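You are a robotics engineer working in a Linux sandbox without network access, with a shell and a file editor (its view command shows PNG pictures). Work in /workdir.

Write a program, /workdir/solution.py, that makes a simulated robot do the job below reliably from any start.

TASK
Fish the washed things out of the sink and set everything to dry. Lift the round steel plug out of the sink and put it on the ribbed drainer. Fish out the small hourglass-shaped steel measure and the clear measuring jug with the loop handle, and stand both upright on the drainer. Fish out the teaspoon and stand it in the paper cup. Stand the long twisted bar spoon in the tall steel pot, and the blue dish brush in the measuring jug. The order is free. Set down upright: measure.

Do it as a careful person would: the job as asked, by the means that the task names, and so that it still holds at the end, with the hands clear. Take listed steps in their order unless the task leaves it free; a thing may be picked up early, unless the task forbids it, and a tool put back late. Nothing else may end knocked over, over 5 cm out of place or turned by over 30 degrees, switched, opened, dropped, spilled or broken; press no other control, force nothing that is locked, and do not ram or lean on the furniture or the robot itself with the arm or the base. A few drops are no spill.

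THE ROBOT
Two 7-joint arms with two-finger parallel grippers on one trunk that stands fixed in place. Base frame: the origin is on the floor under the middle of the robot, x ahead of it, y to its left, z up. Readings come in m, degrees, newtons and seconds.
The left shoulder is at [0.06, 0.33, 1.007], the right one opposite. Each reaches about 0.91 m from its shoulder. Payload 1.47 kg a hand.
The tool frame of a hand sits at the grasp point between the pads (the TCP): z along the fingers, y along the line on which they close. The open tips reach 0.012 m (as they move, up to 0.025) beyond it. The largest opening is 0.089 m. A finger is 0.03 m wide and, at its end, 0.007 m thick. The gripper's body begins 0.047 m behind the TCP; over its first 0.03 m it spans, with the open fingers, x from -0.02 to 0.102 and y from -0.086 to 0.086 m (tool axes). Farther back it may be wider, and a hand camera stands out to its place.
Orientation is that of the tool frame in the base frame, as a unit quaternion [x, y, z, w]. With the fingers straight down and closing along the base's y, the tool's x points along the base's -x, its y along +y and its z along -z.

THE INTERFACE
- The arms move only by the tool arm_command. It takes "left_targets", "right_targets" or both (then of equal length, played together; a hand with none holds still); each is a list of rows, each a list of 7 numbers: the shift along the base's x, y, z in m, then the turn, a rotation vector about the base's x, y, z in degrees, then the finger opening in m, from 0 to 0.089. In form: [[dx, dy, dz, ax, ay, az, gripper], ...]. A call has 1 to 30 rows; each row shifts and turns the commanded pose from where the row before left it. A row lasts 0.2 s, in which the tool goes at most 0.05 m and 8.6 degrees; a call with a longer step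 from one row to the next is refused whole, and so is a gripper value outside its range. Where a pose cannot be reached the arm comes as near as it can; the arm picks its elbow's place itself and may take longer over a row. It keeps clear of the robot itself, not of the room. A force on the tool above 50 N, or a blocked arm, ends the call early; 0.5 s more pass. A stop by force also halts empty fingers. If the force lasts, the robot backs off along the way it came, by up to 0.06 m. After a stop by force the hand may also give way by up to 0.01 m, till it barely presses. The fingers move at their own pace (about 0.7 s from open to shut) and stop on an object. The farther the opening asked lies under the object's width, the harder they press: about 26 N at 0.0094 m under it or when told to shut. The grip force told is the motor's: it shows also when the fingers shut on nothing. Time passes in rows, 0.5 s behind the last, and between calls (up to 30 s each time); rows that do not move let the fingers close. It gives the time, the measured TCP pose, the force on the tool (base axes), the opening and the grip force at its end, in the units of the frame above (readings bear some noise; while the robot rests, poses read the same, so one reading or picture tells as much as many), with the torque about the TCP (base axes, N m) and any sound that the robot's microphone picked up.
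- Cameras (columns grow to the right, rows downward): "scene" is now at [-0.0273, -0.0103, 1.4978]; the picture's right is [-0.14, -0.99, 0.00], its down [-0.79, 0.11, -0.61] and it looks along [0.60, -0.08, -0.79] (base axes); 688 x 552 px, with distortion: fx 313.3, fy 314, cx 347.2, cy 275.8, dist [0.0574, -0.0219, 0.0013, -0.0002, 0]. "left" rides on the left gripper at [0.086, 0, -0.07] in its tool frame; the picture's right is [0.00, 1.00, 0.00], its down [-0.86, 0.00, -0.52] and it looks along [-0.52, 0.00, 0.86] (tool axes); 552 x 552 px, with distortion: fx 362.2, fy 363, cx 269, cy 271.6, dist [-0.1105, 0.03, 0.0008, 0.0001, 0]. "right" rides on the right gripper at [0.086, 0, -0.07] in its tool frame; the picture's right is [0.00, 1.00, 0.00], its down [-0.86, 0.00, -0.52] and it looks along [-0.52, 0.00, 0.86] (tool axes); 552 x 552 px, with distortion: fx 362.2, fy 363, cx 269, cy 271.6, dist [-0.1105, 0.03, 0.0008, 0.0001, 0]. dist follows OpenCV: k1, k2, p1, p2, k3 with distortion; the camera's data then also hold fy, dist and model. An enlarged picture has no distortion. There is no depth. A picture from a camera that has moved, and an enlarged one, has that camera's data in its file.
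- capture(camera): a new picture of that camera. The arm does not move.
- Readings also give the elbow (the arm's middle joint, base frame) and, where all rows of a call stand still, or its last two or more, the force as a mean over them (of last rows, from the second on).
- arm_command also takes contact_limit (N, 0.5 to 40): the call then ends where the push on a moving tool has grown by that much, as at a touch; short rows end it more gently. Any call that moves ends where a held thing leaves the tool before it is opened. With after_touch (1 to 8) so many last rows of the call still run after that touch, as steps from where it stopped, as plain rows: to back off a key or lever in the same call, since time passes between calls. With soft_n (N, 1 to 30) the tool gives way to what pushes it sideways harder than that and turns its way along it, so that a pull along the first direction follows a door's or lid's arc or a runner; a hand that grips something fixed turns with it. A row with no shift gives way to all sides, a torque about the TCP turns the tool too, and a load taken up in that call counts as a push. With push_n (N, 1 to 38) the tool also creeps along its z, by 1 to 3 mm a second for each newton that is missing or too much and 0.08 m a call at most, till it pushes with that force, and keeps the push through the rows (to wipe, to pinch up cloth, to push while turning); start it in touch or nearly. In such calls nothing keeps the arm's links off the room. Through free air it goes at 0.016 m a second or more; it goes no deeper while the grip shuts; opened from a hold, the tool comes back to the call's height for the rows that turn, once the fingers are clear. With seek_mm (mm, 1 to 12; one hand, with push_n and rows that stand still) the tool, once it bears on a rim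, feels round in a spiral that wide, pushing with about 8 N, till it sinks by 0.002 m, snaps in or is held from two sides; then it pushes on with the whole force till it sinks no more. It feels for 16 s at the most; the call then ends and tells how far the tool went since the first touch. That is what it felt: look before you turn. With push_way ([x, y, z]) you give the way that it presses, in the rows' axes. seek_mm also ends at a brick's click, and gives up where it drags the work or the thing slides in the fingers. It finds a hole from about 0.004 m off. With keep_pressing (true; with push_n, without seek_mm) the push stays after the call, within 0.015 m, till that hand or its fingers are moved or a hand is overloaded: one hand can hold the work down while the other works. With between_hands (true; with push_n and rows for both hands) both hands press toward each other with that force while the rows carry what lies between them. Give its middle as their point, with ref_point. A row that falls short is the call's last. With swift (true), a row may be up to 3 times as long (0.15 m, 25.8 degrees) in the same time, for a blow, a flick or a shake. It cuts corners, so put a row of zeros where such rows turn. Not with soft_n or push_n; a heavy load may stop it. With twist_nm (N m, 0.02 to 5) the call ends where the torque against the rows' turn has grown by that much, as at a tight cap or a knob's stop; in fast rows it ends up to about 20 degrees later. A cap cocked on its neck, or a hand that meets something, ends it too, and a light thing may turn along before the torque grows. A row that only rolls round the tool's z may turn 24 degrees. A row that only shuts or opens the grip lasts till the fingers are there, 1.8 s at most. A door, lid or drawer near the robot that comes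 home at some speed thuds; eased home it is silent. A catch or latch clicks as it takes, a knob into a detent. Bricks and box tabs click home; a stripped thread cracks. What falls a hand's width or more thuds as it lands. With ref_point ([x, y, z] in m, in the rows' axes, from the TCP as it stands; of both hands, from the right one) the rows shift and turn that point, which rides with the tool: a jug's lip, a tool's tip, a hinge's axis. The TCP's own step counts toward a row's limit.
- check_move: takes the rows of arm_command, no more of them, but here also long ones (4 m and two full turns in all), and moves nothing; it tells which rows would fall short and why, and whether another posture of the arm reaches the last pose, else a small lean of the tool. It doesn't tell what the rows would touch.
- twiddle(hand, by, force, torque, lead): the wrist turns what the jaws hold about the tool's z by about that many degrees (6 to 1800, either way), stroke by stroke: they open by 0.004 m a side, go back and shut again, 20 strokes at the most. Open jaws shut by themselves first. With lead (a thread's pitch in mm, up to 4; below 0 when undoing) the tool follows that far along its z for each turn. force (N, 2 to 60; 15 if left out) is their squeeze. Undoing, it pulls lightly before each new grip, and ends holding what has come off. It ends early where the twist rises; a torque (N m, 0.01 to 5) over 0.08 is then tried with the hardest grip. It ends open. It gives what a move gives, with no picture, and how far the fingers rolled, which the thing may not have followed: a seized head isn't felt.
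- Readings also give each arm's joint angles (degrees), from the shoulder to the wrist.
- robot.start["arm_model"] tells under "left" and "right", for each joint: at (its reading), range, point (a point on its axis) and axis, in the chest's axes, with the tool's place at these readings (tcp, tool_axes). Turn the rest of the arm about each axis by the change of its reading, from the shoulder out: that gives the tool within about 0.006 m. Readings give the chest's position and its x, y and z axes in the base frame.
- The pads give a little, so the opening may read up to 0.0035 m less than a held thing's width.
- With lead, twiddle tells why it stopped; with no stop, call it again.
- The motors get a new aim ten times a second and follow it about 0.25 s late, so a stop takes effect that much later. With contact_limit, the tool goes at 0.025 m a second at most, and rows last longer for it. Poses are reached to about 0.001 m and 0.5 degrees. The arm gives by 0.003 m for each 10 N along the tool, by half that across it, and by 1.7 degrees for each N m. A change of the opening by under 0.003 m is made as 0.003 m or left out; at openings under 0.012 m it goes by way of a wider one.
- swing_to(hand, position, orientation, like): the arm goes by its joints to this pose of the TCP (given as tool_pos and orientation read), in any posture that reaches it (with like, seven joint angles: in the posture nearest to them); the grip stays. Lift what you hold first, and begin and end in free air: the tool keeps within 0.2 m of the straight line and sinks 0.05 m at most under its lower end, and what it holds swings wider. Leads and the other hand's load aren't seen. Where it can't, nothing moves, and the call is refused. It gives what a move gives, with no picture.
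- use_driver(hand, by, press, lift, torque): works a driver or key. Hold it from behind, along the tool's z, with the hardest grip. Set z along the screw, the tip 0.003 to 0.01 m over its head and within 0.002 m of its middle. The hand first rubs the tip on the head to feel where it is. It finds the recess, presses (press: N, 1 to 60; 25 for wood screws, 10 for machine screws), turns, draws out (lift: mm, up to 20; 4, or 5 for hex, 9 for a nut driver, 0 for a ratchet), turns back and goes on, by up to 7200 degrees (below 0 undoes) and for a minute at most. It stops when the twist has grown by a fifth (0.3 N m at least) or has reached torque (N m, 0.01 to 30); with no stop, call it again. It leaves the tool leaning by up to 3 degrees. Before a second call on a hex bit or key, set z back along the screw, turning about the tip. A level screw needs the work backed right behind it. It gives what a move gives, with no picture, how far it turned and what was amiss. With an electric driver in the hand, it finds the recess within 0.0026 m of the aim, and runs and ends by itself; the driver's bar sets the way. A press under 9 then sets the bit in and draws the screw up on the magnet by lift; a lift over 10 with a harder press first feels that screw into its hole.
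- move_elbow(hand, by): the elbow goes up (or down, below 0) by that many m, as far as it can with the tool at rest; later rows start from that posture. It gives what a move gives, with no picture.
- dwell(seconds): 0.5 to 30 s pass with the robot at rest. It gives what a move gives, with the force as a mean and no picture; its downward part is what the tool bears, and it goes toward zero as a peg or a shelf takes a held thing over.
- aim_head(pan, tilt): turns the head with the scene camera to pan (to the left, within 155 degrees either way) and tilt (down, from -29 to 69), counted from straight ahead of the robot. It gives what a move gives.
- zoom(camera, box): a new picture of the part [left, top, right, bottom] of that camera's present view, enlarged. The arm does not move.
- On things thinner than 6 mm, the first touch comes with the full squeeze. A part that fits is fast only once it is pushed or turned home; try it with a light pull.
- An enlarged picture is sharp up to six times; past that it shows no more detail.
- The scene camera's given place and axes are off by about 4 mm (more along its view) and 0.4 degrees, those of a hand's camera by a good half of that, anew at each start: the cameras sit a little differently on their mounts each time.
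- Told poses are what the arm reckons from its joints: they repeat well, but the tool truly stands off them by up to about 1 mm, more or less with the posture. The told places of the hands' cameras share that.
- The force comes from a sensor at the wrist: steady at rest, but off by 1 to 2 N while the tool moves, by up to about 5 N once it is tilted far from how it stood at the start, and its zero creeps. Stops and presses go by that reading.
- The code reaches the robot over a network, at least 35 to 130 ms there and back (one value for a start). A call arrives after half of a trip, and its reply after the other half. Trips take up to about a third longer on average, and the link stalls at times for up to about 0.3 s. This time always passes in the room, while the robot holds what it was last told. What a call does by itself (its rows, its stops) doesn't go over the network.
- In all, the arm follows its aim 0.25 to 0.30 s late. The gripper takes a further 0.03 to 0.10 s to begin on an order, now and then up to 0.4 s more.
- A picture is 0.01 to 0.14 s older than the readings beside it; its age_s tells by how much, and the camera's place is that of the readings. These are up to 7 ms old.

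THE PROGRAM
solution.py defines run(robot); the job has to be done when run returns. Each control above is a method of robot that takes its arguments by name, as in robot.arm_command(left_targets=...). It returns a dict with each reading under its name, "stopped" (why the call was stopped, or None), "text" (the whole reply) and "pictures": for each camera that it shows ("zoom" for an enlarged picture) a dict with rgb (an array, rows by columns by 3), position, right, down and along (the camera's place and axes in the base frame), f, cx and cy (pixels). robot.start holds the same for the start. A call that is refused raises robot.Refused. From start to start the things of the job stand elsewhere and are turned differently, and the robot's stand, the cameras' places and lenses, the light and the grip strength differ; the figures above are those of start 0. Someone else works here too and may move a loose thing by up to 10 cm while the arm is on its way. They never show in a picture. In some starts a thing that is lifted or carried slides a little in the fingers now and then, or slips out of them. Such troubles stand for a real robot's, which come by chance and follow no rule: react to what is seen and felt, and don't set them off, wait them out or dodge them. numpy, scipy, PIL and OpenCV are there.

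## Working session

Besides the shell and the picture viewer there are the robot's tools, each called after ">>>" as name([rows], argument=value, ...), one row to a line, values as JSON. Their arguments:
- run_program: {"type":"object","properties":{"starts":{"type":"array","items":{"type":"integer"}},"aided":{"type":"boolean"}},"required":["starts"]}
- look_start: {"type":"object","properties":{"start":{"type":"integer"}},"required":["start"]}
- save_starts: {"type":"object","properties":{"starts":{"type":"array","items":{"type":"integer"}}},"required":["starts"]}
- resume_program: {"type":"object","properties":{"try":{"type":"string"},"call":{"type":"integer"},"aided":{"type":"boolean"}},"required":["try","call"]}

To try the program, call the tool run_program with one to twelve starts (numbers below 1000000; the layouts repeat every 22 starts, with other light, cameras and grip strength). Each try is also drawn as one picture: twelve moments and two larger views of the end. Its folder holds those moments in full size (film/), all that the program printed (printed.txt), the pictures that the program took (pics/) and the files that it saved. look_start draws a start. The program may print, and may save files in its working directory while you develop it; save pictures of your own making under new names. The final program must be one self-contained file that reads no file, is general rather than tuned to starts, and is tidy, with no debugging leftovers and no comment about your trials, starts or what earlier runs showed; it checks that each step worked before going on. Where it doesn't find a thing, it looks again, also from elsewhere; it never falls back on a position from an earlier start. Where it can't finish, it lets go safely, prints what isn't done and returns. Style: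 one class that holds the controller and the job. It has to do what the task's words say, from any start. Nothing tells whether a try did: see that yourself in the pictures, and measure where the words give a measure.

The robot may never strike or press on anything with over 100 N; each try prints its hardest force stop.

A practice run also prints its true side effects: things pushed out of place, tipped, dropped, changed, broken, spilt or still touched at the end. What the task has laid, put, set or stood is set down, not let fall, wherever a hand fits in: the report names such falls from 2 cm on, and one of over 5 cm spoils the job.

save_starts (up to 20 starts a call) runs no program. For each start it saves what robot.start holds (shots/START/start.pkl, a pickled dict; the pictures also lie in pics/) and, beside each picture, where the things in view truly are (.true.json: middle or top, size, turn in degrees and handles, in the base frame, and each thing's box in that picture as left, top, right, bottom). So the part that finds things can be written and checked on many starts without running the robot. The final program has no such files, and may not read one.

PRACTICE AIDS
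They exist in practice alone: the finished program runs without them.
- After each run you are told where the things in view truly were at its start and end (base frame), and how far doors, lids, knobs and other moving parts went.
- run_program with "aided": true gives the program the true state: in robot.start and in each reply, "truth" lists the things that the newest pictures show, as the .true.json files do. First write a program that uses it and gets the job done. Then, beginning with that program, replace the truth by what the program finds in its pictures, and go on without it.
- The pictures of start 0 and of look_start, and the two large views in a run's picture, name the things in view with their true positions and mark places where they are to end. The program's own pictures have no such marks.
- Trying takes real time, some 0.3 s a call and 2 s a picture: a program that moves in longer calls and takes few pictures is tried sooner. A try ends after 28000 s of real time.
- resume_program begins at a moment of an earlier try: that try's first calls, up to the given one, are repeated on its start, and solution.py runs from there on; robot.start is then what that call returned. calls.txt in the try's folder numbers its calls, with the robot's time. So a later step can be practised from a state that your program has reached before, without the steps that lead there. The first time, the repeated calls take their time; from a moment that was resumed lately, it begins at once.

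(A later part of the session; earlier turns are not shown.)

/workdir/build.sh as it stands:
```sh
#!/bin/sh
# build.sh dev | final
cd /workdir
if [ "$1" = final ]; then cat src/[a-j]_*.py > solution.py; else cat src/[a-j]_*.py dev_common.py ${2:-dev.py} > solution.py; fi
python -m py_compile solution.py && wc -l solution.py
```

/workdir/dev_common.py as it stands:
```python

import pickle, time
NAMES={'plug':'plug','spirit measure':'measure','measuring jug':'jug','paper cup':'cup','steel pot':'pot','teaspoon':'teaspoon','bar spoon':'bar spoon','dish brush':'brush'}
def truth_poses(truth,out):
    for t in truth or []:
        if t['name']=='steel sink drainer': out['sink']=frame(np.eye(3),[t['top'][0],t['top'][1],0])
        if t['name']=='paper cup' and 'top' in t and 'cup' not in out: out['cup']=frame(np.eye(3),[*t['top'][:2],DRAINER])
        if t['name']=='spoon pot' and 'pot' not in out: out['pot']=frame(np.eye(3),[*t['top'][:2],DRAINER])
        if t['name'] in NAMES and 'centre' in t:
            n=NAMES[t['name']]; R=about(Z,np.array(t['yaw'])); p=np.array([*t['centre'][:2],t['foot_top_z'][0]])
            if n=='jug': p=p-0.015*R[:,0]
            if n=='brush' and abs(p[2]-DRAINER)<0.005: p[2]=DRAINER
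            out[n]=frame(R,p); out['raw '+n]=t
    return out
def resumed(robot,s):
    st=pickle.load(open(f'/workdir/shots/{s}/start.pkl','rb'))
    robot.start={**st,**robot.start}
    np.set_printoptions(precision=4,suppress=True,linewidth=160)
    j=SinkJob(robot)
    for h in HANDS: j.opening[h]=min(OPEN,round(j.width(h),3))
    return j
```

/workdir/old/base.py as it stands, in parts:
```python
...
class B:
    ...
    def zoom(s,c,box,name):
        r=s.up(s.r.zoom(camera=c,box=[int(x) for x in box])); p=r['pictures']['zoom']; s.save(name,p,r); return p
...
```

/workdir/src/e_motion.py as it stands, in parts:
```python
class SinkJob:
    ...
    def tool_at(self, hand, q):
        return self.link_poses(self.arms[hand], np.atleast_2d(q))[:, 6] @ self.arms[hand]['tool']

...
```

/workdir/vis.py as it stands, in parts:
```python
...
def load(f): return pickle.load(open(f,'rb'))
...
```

>>> resume_program(try="038_start157", call=127, aided=true)

```text
start 157: the program ran to its end; ended at 195 s after 4 calls; force stops 0; side effects: sink drain1 plug is still touched; picture: runs/040_start157/film.png
truly, at the start (base frame, m): plug middle [0.666, -0.131, 0.63], turned 94.0 degrees; steel sink drainer top [0.681, 0.37, 0.895], turned -90.0 degrees; spirit measure middle [0.754, -0.044, 0.661], turned 43.0 degrees; bar spoon middle [0.439, 0.349, 0.899], turned -92.0 degrees; spoon pot top [0.755, 0.186, 0.899], turned -78.0 degrees; teaspoon middle [0.673, 0.047, 0.624], turned 16.0 degrees; paper cup top [0.754, 0.348, 0.9], turned -175.0 degrees; measuring jug middle [0.829, -0.313, 0.69], turned -95.0 degrees; dish brush middle [0.78, 0.495, 0.915], turned 5.0 degrees; jug top [0.831, -0.298, 0.621], turned -95.0 degrees
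truly, at the end (base frame, m): plug middle [0.692, -0.029, 1.355], turned 97.0 degrees; steel sink drainer top [0.681, 0.37, 0.895], turned -90.0 degrees; spirit measure middle [0.555, 0.419, 0.939], turned 159.0 degrees; bar spoon middle [0.439, 0.349, 0.899], turned -92.0 degrees; spoon pot top [0.755, 0.186, 0.899], turned -78.0 degrees; teaspoon middle [0.673, 0.047, 0.624], turned 16.0 degrees; paper cup top [0.754, 0.348, 0.9], turned -175.0 degrees; measuring jug middle [0.54, 0.233, 0.967], turned -40.0 degrees; dish brush middle [0.78, 0.495, 0.915], turned 5.0 degrees; jug top [0.529, 0.243, 0.899], turned -40.0 degrees; steel sink hot tap head middle [0.946, -0.063, 1.073], turned to 0.0 degrees (shut 0.0, open 85.0)
truly, parts that move: steel sink hot tap head turns from 0 (shut) to 85 (open) degrees: 0 at the start, 0 to 0 on the way, 0 at the end; steel sink cold tap head turns from 0 (shut) to 85 (open) degrees: 0 at the start, 0 to 0 on the way, 0 at the end
191.0 [0.6971, -0.0189, 1.3719] [27.3, 29.8, 6.2, 37.6, -11.0, 55.1, 13.7] [2.5, 1.5, -1.4]  []
192.0 [0.6932, -0.019, 1.3832] [29.1, 37.9, 5.3, 20.9, -10.7, 63.6, 12.3] [2.6, 1.6, -1.3]  ['left hand out of reach, approached as far as the arm can: row 1 (row 1: the arm is stretched; short by 0.008 m and 0.0 degrees)']
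193.0 [0.6924, -0.0185, 1.3851] [29.1, 37.5, 5.2, 21.4, -10.7, 63.4, 12.4] [2.4, 1.8, -1.3]  ['left hand out of reach, approached as far as the arm can: row 1 (row 1: the arm is stretched; short by 0.019 m and 0.0 degrees)']
194.0 [0.6826, -0.0188, 1.3847] [28.6, 27.8, 4.7, 38.3, -10.3, 56.4, 13.9] [2.5, 1.8, -1.6]  []
195.0 [0.672, -0.0189, 1.3843] [28.7, 23.5, 4.7, 45.2, -10.7, 53.9, 14.9] [2.4, 1.8, -1.3]  []
```

```bash
cd /workdir && cat > solution.py <<'EOF'
def brief(r):
    print(r['time_s'], r['left_tool_pos'], r['left_joint angles'], r['left_ft_force'], (r['stopped'] or '')[:60], [l for l in r['text'].splitlines() if 'lean' in l or 'reach' in l or 'heard' in l])
def run(robot):
    brief(robot.start)
    for k in range(8):
        brief(robot.zoom(camera='left' if k % 2 else 'scene', box=[0, 0, 552, 552] if k % 2 else [220, 80, 470, 280]))
EOF
```

```text
(no output)
```

>>> resume_program(try="038_start157", call=127, aided=true)

```text
start 157: the program crashed; ended at 191 s after 1 calls; force stops 0; side effects: sink drain1 plug is still touched; picture: runs/041_start157/film.png
truly, at the start (base frame, m): plug middle [0.666, -0.131, 0.63], turned 94.0 degrees; steel sink drainer top [0.681, 0.37, 0.895], turned -90.0 degrees; spirit measure middle [0.754, -0.044, 0.661], turned 43.0 degrees; bar spoon middle [0.439, 0.349, 0.899], turned -92.0 degrees; spoon pot top [0.755, 0.186, 0.899], turned -78.0 degrees; teaspoon middle [0.673, 0.047, 0.624], turned 16.0 degrees; paper cup top [0.754, 0.348, 0.9], turned -175.0 degrees; measuring jug middle [0.829, -0.313, 0.69], turned -95.0 degrees; dish brush middle [0.78, 0.495, 0.915], turned 5.0 degrees; jug top [0.831, -0.298, 0.621], turned -95.0 degrees
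truly, at the end (base frame, m): plug middle [0.717, -0.029, 1.344], turned 97.0 degrees; steel sink drainer top [0.681, 0.37, 0.895], turned -90.0 degrees; spirit measure middle [0.555, 0.419, 0.939], turned 159.0 degrees; bar spoon middle [0.439, 0.349, 0.899], turned -92.0 degrees; spoon pot top [0.755, 0.186, 0.899], turned -78.0 degrees; teaspoon middle [0.673, 0.047, 0.624], turned 16.0 degrees; paper cup top [0.754, 0.348, 0.9], turned -175.0 degrees; measuring jug middle [0.54, 0.233, 0.967], turned -40.0 degrees; dish brush middle [0.78, 0.495, 0.915], turned 5.0 degrees; jug top [0.529, 0.243, 0.899], turned -40.0 degrees; steel sink hot tap head middle [0.946, -0.063, 1.073], turned to 0.0 degrees (shut 0.0, open 85.0)
truly, parts that move: steel sink hot tap head turns from 0 (shut) to 85 (open) degrees: 0 at the start, 0 to 0 on the way, 0 at the end; steel sink cold tap head turns from 0 (shut) to 85 (open) degrees: 0 at the start, 0 to 0 on the way, 0 at the end
191.0 [0.6971, -0.0189, 1.3719] [27.3, 29.8, 6.2, 37.6, -11.0, 55.1, 13.7] [2.5, 1.5, -1.4]  []
Traceback (most recent call last):
  File "solution.py", line 6, in run
    brief(robot.zoom(camera='left' if k % 2 else 'scene', box=[0, 0, 552, 552] if k % 2 else [220, 80, 470, 280]))
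    ~~~~~^^^^^^^^^^^^^^^^^^^^^^^^^^^^^^^^^^^^^^^^^^^^^^^^^^^^^^^^^^^^^^^^^^^^^^^^^^^^^^^^^^^^^^^^^^^^^^^^^^^^^^^^^
  File "solution.py", line 2, in brief
    print(r['time_s'], r['left_tool_pos'], r['left_joint angles'], r['left_ft_force'], (r['stopped'] or '')[:60], [l for l in r['text'].splitlines() if 'lean' in l or 'reach' in l or 'heard' in l])
          ~^^^^^^^^^^
KeyError: 'time_s'
```

```bash
cd /workdir && ./build.sh final
```

```text
1689 solution.py
```

```bash
cd /workdir; cat > solution.py <<'EOF'
from scipy.spatial.transform import Rotation
def brief(r):
    print(r['time_s'], r['left_tool_pos'], r['left_joint angles'][1:4:2], r['left_ft_force'], r['left_grip_width'], (r['stopped'] or '')[:50], [l[:40] for l in r['text'].splitlines() if 'lean' in l or 'reach' in l or 'heard' in l])
def run(robot):
    s = robot.start
    print(s['left_joint angles'], s['left_orientation'])
    exec(open('/workdir/src/a_head.py').read() + ''.join(open('/workdir/src/' + f).read() for f in ('b_shapes.py', 'c_helpers.py', 'd_vision.py', 'e_motion.py')), G := {})
    import pickle, numpy as np
    robot.start = {**pickle.load(open('/workdir/runs/038_start157/start.pkl', 'rb')), **s}
    j = G['SinkJob'](robot)
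    top = [27.3, 29.8, 6.2, 37.6, -11.0, 55.1, 13.7]
    for k in range(24):
        q = s['left_joint angles'] if k % 2 else top
        T = j.tool_at('left', np.radians(q))[0]
        r = robot.swing_to(hand='left', position=T[:3, 3].tolist(), orientation=Rotation.from_matrix(T[:3, :3]).as_quat().tolist(), like=q)
        if k % 2 == 0 or r['stopped']: brief(r)
        if r['stopped']:
            for n in range(4):
                brief(robot.arm_command(left_targets=[[-0.02, 0.01, 0.02 * (n < 2), 0, 0, 0, 0.0]] * 2))
            break
EOF
```

```text
(no output)
```

>>> resume_program(try="038_start157", call=126, aided=true)

```text
start 157: the program ran to its end; ended at 214 s after 14 calls; force stops 0; side effects: sink drain1 plug was dropped, not set down; plug was let fall 67 cm into its place; picture: runs/042_start157/film.png
truly, at the start (base frame, m): plug middle [0.666, -0.131, 0.63], turned 94.0 degrees; steel sink drainer top [0.681, 0.37, 0.895], turned -90.0 degrees; spirit measure middle [0.754, -0.044, 0.661], turned 43.0 degrees; bar spoon middle [0.439, 0.349, 0.899], turned -92.0 degrees; spoon pot top [0.755, 0.186, 0.899], turned -78.0 degrees; teaspoon middle [0.673, 0.047, 0.624], turned 16.0 degrees; paper cup top [0.754, 0.348, 0.9], turned -175.0 degrees; measuring jug middle [0.829, -0.313, 0.69], turned -95.0 degrees; dish brush middle [0.78, 0.495, 0.915], turned 5.0 degrees; jug top [0.831, -0.298, 0.621], turned -95.0 degrees
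truly, at the end (base frame, m): plug middle [0.7, -0.15, 0.63], turned 83.0 degrees; steel sink drainer top [0.681, 0.37, 0.895], turned -90.0 degrees; spirit measure middle [0.555, 0.419, 0.939], turned 159.0 degrees; bar spoon middle [0.439, 0.349, 0.899], turned -92.0 degrees; spoon pot top [0.755, 0.186, 0.899], turned -78.0 degrees; teaspoon middle [0.673, 0.047, 0.624], turned 16.0 degrees; paper cup top [0.754, 0.348, 0.9], turned -175.0 degrees; measuring jug middle [0.54, 0.233, 0.967], turned -40.0 degrees; dish brush middle [0.78, 0.495, 0.915], turned 5.0 degrees; jug top [0.529, 0.243, 0.899], turned -40.0 degrees; steel pot middle [0.755, 0.186, 0.96], turned -78.0 degrees
truly, parts that move: steel sink hot tap head turns from 0 (shut) to 85 (open) degrees: 0 at the start, 0 to 0 on the way, 0 at the end
[37.9, 72.8, -0.3, 49.8, -2.6, 42.6, 9.2] [0.957, -0.26, 0.127, 0.034]
190.2 [0.6965, -0.0185, 1.3727] [30.1, 36.9] [2.7, 1.6, -1.3] 0.0209  []
194.4 [0.6978, -0.0201, 1.3706] [30.2, 37.0] [2.5, 1.7, -1.4] 0.0209  []
197.8 [0.6977, -0.0192, 1.3696] [29.8, 37.8] [3.5, 1.2, -1.6] 0.0209  []
202.1 [0.6979, -0.0208, 1.3697] [30.1, 37.4] [2.4, 1.7, -1.4] 0.0209  []
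206.5 [0.6971, -0.0179, 1.3748] [30.6, 35.8] [2.7, 1.8, -1.4] 0.0199  []
208.3 [0.6992, -0.1406, 0.8026] [66.5, 48.1] [2.6, 0.2, 9.6] 0.0 stopped (left hand): the held thing left the tool; ['heard: thud']
210.1 [0.6502, -0.1158, 0.8132] [51.1, 73.1] [1.0, 0.5, -0.6] 0.0  []
211.9 [0.6101, -0.0962, 0.8545] [38.3, 88.2] [0.9, 0.6, -0.7] 0.0  []
212.9 [0.5701, -0.0765, 0.8544] [30.3, 101.4] [1.1, 0.5, -0.8] 0.0  []
214.0 [0.5294, -0.0565, 0.8543] [23.0, 113.0] [1.3, 0.8, -0.9] 0.0  []
```

```bash
cd /workdir && cp solution.py e14.py && ./build.sh final
```

```text
1689 solution.py
```

```bash
cd /workdir && ls && cat build.sh && wc -l src/*.py
```

```text
__pycache__
bench.py
bench_tea.py
build.sh
calls.py
carve.py
carve2.py
carve3.py
carve4.py
carved.pkl
chaos.py
dev.py
dev91.py
dev_base.py
dev_common.py
draw.py
drop.py
ds.py
e10.py
e11.py
e12.py
e13.py
e14.py
e7.py
e9.py
exp1.py
fallen.py
handle_fit.py
jugtest.py
lst.py
mfit.py
mont.py
off_fall.py
off_plan.py
off_state.py
old
per.py
pics
restfit.py
runs
shots
solution.py
src
stand.py
stand_cases.pkl
start0
sub.py
un.py
v
vis.py
#!/bin/sh
# build.sh dev | final
cd /workdir
if [ "$1" = final ]; then cat src/[a-j]_*.py > solution.py; else cat src/[a-j]_*.py dev_common.py ${2:-dev.py} > solution.py; fi
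python -m py_compile solution.py && wc -l solution.py
   59 src/a_head.py
   47 src/b_shapes.py
  139 src/c_helpers.py
  288 src/d_vision.py
  319 src/e_motion.py
   49 src/f_look.py
  238 src/g_see.py
  331 src/h_plan.py
  219 src/j_job.py
 1689 total
```

```bash
cd /workdir && cat src/a_*.py src/b_*.py src/c_*.py
```

```text
"""Fish the washed things out of the sink and set everything to dry.

The things are found by matching the edges of simple shape models in pictures from
several places. Grips, set-down places and arm paths are planned against a clearance
model of the robot, the sink and the things. Every step is checked by eye and by touch.
"""
from collections import Counter, namedtuple
from contextlib import contextmanager
from itertools import product
from types import SimpleNamespace

import cv2
import numpy as np
from scipy.spatial.transform import Rotation

HANDS = ('left', 'right')
CAMERAS = ('scene', *HANDS)
X, Y, Z = np.eye(3)
DOWN = np.diag([1.0, -1, -1])
OPEN = 0.089

# The sink unit, in its own frame: the origin lies under the middle of the drainer.
FLOOR, DRAINER, DECK = 0.617, 0.895, 0.906
BASIN_MIDDLE, BASIN_HALF = np.array([-0.025, -0.523]), np.array([0.229, 0.247])
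DRAIN = np.array([0.0055, -0.523])
DRAINER_HALF = np.array([0.255, 0.23])
RIBS = np.linspace(-0.2206, 0.182, 10)
UNIT_MIDDLE, UNIT_HALF = np.array([0, -0.27]), np.array([0.305, 0.546])
FRONT, BACK = -0.308, 0.295
TAP = [((0.265, 0, 0.9), (0.265, 0, 1.06), 0.025, 0.025), ((0.265, 0, 1.06), (0.265, 0, 1.095), 0.04, 0.04),
       ((0.265, 0, 1.02), (0.145, 0, 1.02), 0.022, 0.022), ((0.157, 0, 0.975), (0.157, 0, 1.02), 0.015, 0.015)]
TAPS = [(np.add(a, (0, y, 0)), np.add(b, (0, y, 0)), ra, rb) for y in (-0.433, -0.613) for a, b, ra, rb in TAP]

# Balls that cover the right arm with all joints at zero: link, place from the shoulder, radius.
ARM_BALLS = np.array([
    (0, 0, 0, -0.2, 0.065), (0, 0, 0, -0.1, 0.06), (0, 0, 0, 0, 0.06),
    (1, 0, 0.065, 0, 0.065), (1, 0, 0.06, 0.06, 0.062), (1, 0, 0.07, 0.12, 0.06), (1, 0, 0.005, 0.12, 0.06),
    (2, 0, 0, 0.18, 0.058), (2, 0.022, 0.01, 0.245, 0.06), (2, 0.048, 0.02, 0.293, 0.057),
    (2, 0.04, -0.035, 0.275, 0.055),
    (3, 0.052, -0.072, 0.293, 0.054), (3, 0.012, -0.068, 0.335, 0.054), (3, -0.025, -0.07, 0.378, 0.053),
    (3, 0.022, -0.035, 0.37, 0.048), (3, -0.02, -0.005, 0.368, 0.052), (3, -0.025, -0.016, 0.42, 0.057),
    (3, -0.025, 0, 0.46, 0.048),
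    (4, -0.025, -0.008, 0.495, 0.046), (4, -0.025, -0.035, 0.535, 0.045), (4, -0.025, -0.048, 0.585, 0.043),
    (4, -0.025, -0.052, 0.636, 0.044),
    (5, -0.025, -0.005, 0.636, 0.046), (5, -0.025, 0.025, 0.636, 0.046), (5, -0.063, 0.01, 0.635, 0.048),
    (5, -0.06, 0, 0.67, 0.042), (5, -0.101, 0, 0.625, 0.046), (5, -0.101, 0, 0.66, 0.043),
    (5, -0.101, 0, 0.695, 0.043)])
SHOULDER, UPPER_ARM, FOREARM, WRIST = np.searchsorted(ARM_BALLS[:, 0], (1, 2, 4, 5))
# Balls that cover the gripper's body and its camera, in the tool frame: place, radius.
BODY_BALLS = np.array(
    [(0, 0, -0.165, 0.041), (0, 0.045, -0.165, 0.014), (0, -0.045, -0.165, 0.014),
     (0.093, 0, -0.082, 0.02), (0.068, 0, -0.1, 0.011), (0.048, 0, -0.114, 0.011)]
    + [(0, y * s, z, r) for s in (-1, 1) for y, z, r in
       ((0.011, -0.063, 0.023), (0.034, -0.061, 0.021), (0.024, -0.09, 0.031), (0.012, -0.125, 0.038))]
    + [(-0.043, y, z, 0.016) for y in (-0.01, 0.01) for z in (-0.089, -0.108)])
HEAD_BALLS = np.array([(-0.07, 0, 1.5, 0.11)] + [(-0.1, 0, z, 0.05) for z in np.arange(0.8, 1.45, 0.08)])
CAMERA_PLACE = np.array([0.086, 0, -0.07])
CAMERA_AXES = np.array([[0, 1, 0], [-0.8556, 0, -0.5176], [-0.5176, 0, 0.8556]]).T
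PARKED = np.radians([-35, -30, 0, 85, 0, 110, 0])

# The things as cut cones (two ends, two radii). Each stands or lies on z = 0; x points to its bowl, head or handle.
SHAPES = {
    'plug': [((0, 0, 0), (0, 0, 0.011), 0.034, 0.034), ((0, 0, 0.011), (0, 0, 0.027), 0.009, 0.009)],
    'measure': [((0, 0, 0), (0, 0, 0.036), 0.0185, 0.009), ((0, 0, 0.036), (0, 0, 0.088), 0.009, 0.0213)],
    'jug': [((0, 0, 0), (0, 0, 0.145), 0.048, 0.057), ((0.093, 0, 0.035), (0.095, 0, 0.125), 0.011, 0.011),
            ((0.06, 0, 0.135), (0.09, 0, 0.131), 0.009, 0.009), ((-0.052, 0, 0.115), (-0.06, 0, 0.138), 0.004, 0.01)],
    'cup': [((0, 0, 0), (0, 0, 0.112), 0.03, 0.044)],
    'pot': [((0, 0, 0), (0, 0, 0.13), 0.041, 0.041)],
    'teaspoon': [((-0.066, 0, 0.002), (0.025, 0, 0.011), 0.0045, 0.003),
                 ((0.037, 0, 0.008), (0.057, 0, 0.008), 0.012, 0.012)],
    'bar spoon': [((-0.128, 0, 0.0035), (0.11, 0, 0.0035), 0.003, 0.003),
                  ((0.118, 0, 0.0035), (0.135, 0, 0.0035), 0.011, 0.011),
                  ((-0.138, 0, 0.0035), (-0.132, 0, 0.0035), 0.008, 0.008)],
    'brush': [((-0.112, 0, 0.007), (-0.05, 0, 0.013), 0.01, 0.011), ((-0.05, 0, 0.013), (0.05, 0, 0.032), 0.011, 0.008),
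              ((0.05, 0, 0.032), (0.085, 0, 0.031), 0.008, 0.009), ((0.1, 0, 0), (0.101, 0, 0.035), 0.025, 0.021)],
}
HOLLOWS = {'jug': [((0, 0, 0.004), (0, 0, 0.29), 0.045, 0.0635)],
           'cup': [((0, 0, 0.005), (0, 0, 0.224), 0.029, 0.054)],
           'pot': [((0, 0, 0.004), (0, 0, 0.26), 0.039, 0.039)]}
# How a thing may lie after a fall: turns about z, x and y in degrees, and the height of its origin.
FALLEN = {'jug': ((-22, 86.4, 0, 0.05), (202, 86.4, 0, 0.05)), 'measure': ((0, 88.2, 0, 0.0185),),
          'plug': ((0, 139, 0, 0.027),), 'teaspoon': ((0, 180, -3, 0.014),),
          'brush': ((0, 100, -3, 0.0195), (0, 140, -6, 0.029), (0, 180, -8, 0.032), (0, 220, -6, 0.029),
                    (0, 260, -3, 0.0195))}
HOLDER = {'teaspoon': 'cup', 'bar spoon': 'pot', 'brush': 'jug'}
CONTENT = {holder: name for name, holder in HOLDER.items()}
ORDER = ('jug', 'measure', 'plug', 'teaspoon', 'brush', 'bar spoon')
# Where along its x a long thing may be gripped.
HANDLES = {'teaspoon': (-0.038, -0.03), 'bar spoon': (-0.045, -0.07), 'brush': (-0.07, -0.085)}
# How wide a thing is where it is gripped, and how wide the fingers open for it.
JAWS = {'jug': (0.004, 0.04), 'measure': (0.042, 0.075), 'plug': (0.018, 0.05), 'teaspoon': (0.008, 0.032),
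        'bar spoon': (0.005, 0.032), 'brush': (0.022, 0.05),
        'fallen measure': (0.026, 0.06), 'fallen plug': (0.067, OPEN), 'fallen brush': (0.022, 0.05)}
# Where a finger tip bears on a lying thing to drag it: a point of the thing, and the height above that.
DRAGS = {'teaspoon': ((0.047, 0, 0.004), 0), 'bar spoon': ((0.124, 0, 0.004), 0), 'brush': ((-0.03, 0, 0.017), 0.008),
         'jug': ((0, 0, 0.08), 0.053), 'measure': ((0, 0, 0.036), 0.011)}
ROUND, OPAQUE, SPOONS = ('plug', 'measure', 'cup', 'pot'), ('cup', 'pot'), ('teaspoon', 'bar spoon')

# Scores from which a thing counts as found in each round of a search, or as showing where it is expected.
FOUND, SHOWN = (0.62, 0.55, 0.48), 0.4
# How far (m) a thing may shift and turn in the fingers.
IN_FINGERS = np.array([0.008, 0.001, 0.011, 0, 0.016, 0])
# How far the hands' cameras lean off the vertical in each round of a search.
SURVEY_WAYS = (((0, 0.32), (0, -0.32)), ((-0.35, 0), (0.1, 0)), ((-0.25, 0.5), (-0.25, -0.5)))

Move = namedtuple('Move', 'cost name aim hand before grip shift', defaults=[None] * 4)


def turn(vector):
    """Rotation matrices for rotation vectors of any leading shape."""
    vector = np.asarray(vector, float)
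    return Rotation.from_rotvec(vector.reshape(-1, 3)).as_matrix().reshape(vector.shape[:-1] + (3, 3))


def about(axis, degrees):
    return turn(np.radians(degrees)[..., None] * axis)


def heading(way):
    """The turn about the vertical that points x along a way, as seen from above."""
    return turn(np.arctan2(way[1], way[0]) * Z)


def frame(axes=np.eye(3), place=np.zeros(3)):
    """Poses as 4 x 4 matrices."""
    axes, place = np.asarray(axes, float), np.asarray(place, float)
    out = np.zeros(np.broadcast_shapes(axes.shape[:-2], place.shape[:-1]) + (4, 4))
    out[..., :3, :3], out[..., :3, 3], out[..., 3, 3] = axes, place, 1
    return out


def nudge(rows):
    """Poses for rows of a shift and a rotation vector."""
    return frame(turn(rows[..., 3:]), rows[..., :3])


def shifted(poses, shift):
    return frame(poses[..., :3, :3], poses[..., :3, 3] + shift)


def carry(poses, points):
    """Points (m, 3) as placed by each of the poses: (..., m, 3)."""
    return points @ np.swapaxes(poses[..., :3, :3], -1, -2) + poses[..., None, :3, 3]


def gap(start, end):
    """Shifts and rotation vectors that lead from poses to poses."""
    swing = end[..., :3, :3] @ np.swapaxes(start[..., :3, :3], -1, -2)
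    spin = Rotation.from_quat(quaternions(swing.reshape(-1, 3, 3))).as_rotvec()
    return end[..., :3, 3] - start[..., :3, 3], spin.reshape(swing.shape[:-1])


def quaternions(m):
    """Unnormalised quaternions of rotation matrices, cheaper than scipy's checked conversion."""
    trace = np.trace(m, axis1=1, axis2=2)
    k = np.empty((len(m), 4, 4))
    k[:, :3, :3] = m + m.transpose(0, 2, 1) + (1 - trace)[:, None, None] * np.eye(3)
    k[:, 3, :3] = k[:, :3, 3] = m[:, [2, 0, 1], [1, 2, 0]] - m[:, [1, 2, 0], [2, 0, 1]]
    k[:, 3, 3] = 1 + trace
    return k[np.arange(len(m)), np.argmax(np.diagonal(k, axis1=1, axis2=2), 1)]


def norm(v):
    return np.sqrt(np.einsum('...i,...i', v, v))


def unit(v):
    return v / np.maximum(norm(v), 1e-9)[..., None]


def grid(*ranges):
    """All combinations of the values, as one flat array per range."""
    return [g.ravel() for g in np.meshgrid(*ranges, indexing='ij')]


def cheapest(cost, count=None):
    """Indices of the least finite costs, least first."""
    order = np.argsort(cost)[:count]
    return order[np.isfinite(cost[order])]


def corner(a, b):
    """Signed distance to the region where both signed distances are negative."""
    return np.hypot(np.maximum(a, 0), np.maximum(b, 0)) + np.minimum(np.maximum(a, b), 0)


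def outside_box(xy, half, rounding):
    return corner(np.abs(xy[..., 0]) - half[0] + rounding, np.abs(xy[..., 1]) - half[1] + rounding) - rounding


def cone_distance(points, cones):
    """Signed distance from points to solid cut cones, each given by its two ends and their radii."""
    best = np.full(points.shape[:-1], np.inf)
    for a, b, ra, rb in cones:
        axis = np.subtract(b, a)
        length, offset = norm(axis), points - a
        along = offset @ (axis / length)
        radial = np.sqrt(np.maximum(np.einsum('...i,...i', offset, offset) - along ** 2, 0))
        radius = ra + (rb - ra) * np.clip(along / length, 0, 1)
        best = np.minimum(best, corner(radial - radius, np.abs(along - length / 2) - length / 2))
    return best


def ring(axis, count):
    """Unit vectors all round an axis."""
    u = unit(np.cross(axis, X if abs(axis[0]) < 0.7 else Z))
    angle = np.linspace(0, 2 * np.pi, count, endpoint=False)[:, None]
    return np.cos(angle) * u + np.sin(angle) * np.cross(axis, u)


def cone_balls(cones):
    """Balls (place, radius) that cover cones: a chain for a thin one, hoops for a wide one."""
    balls = []
    for a, b, ra, rb in cones:
        axis = np.subtract(b, a)
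        for t in np.linspace(0, 1, 2 + int(norm(axis) / 0.03)):
            middle, radius = a + t * axis, ra + t * (rb - ra)
            if max(ra, rb) < 0.016:
                balls.append((*middle, radius))
            else:
                balls += [(*p, 0.003) for p in middle + (radius - 0.003) * ring(unit(axis), 6 + int(radius / 0.012))]
    return np.array(balls)


def finger_reach(opening):
    """How far the finger tips stand beyond the TCP."""
    return np.sqrt(0.0547 ** 2 - (opening / 2 - 0.0085) ** 2) - 0.0292


def finger_balls(opening):
    tip, half = finger_reach(opening), opening / 2
    pads = [(x, half + r, tip - back, r) for x in (-0.01, 0.01) for back, r in ((0.005, 0.005), (0.018, 0.008))]
    links = [(0, half + 0.011, tip - 0.042, 0.015), (0, 0.043 + 0.72 * half, -0.045 - 0.5 * half, 0.013)]
    return np.array([(x, y * s, z, r) for x, y, z, r in pads + links for s in (-1, 1)])


def ball_gaps(a, ra, b, rb):
    """Least gap between two sets of balls, for each entry of the leading axis."""
    a, b = a.astype(np.float32), b.astype(np.float32)
    gaps = a @ np.swapaxes(-2 * b, -1, -2)
    gaps += (a * a).sum(-1)[..., :, None]
    gaps += (b * b).sum(-1)[..., None, :]
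    np.sqrt(np.abs(gaps, out=gaps), out=gaps)
    gaps -= (ra[:, None] + rb).astype(np.float32)
    return gaps.min((-1, -2)).astype(float)
```

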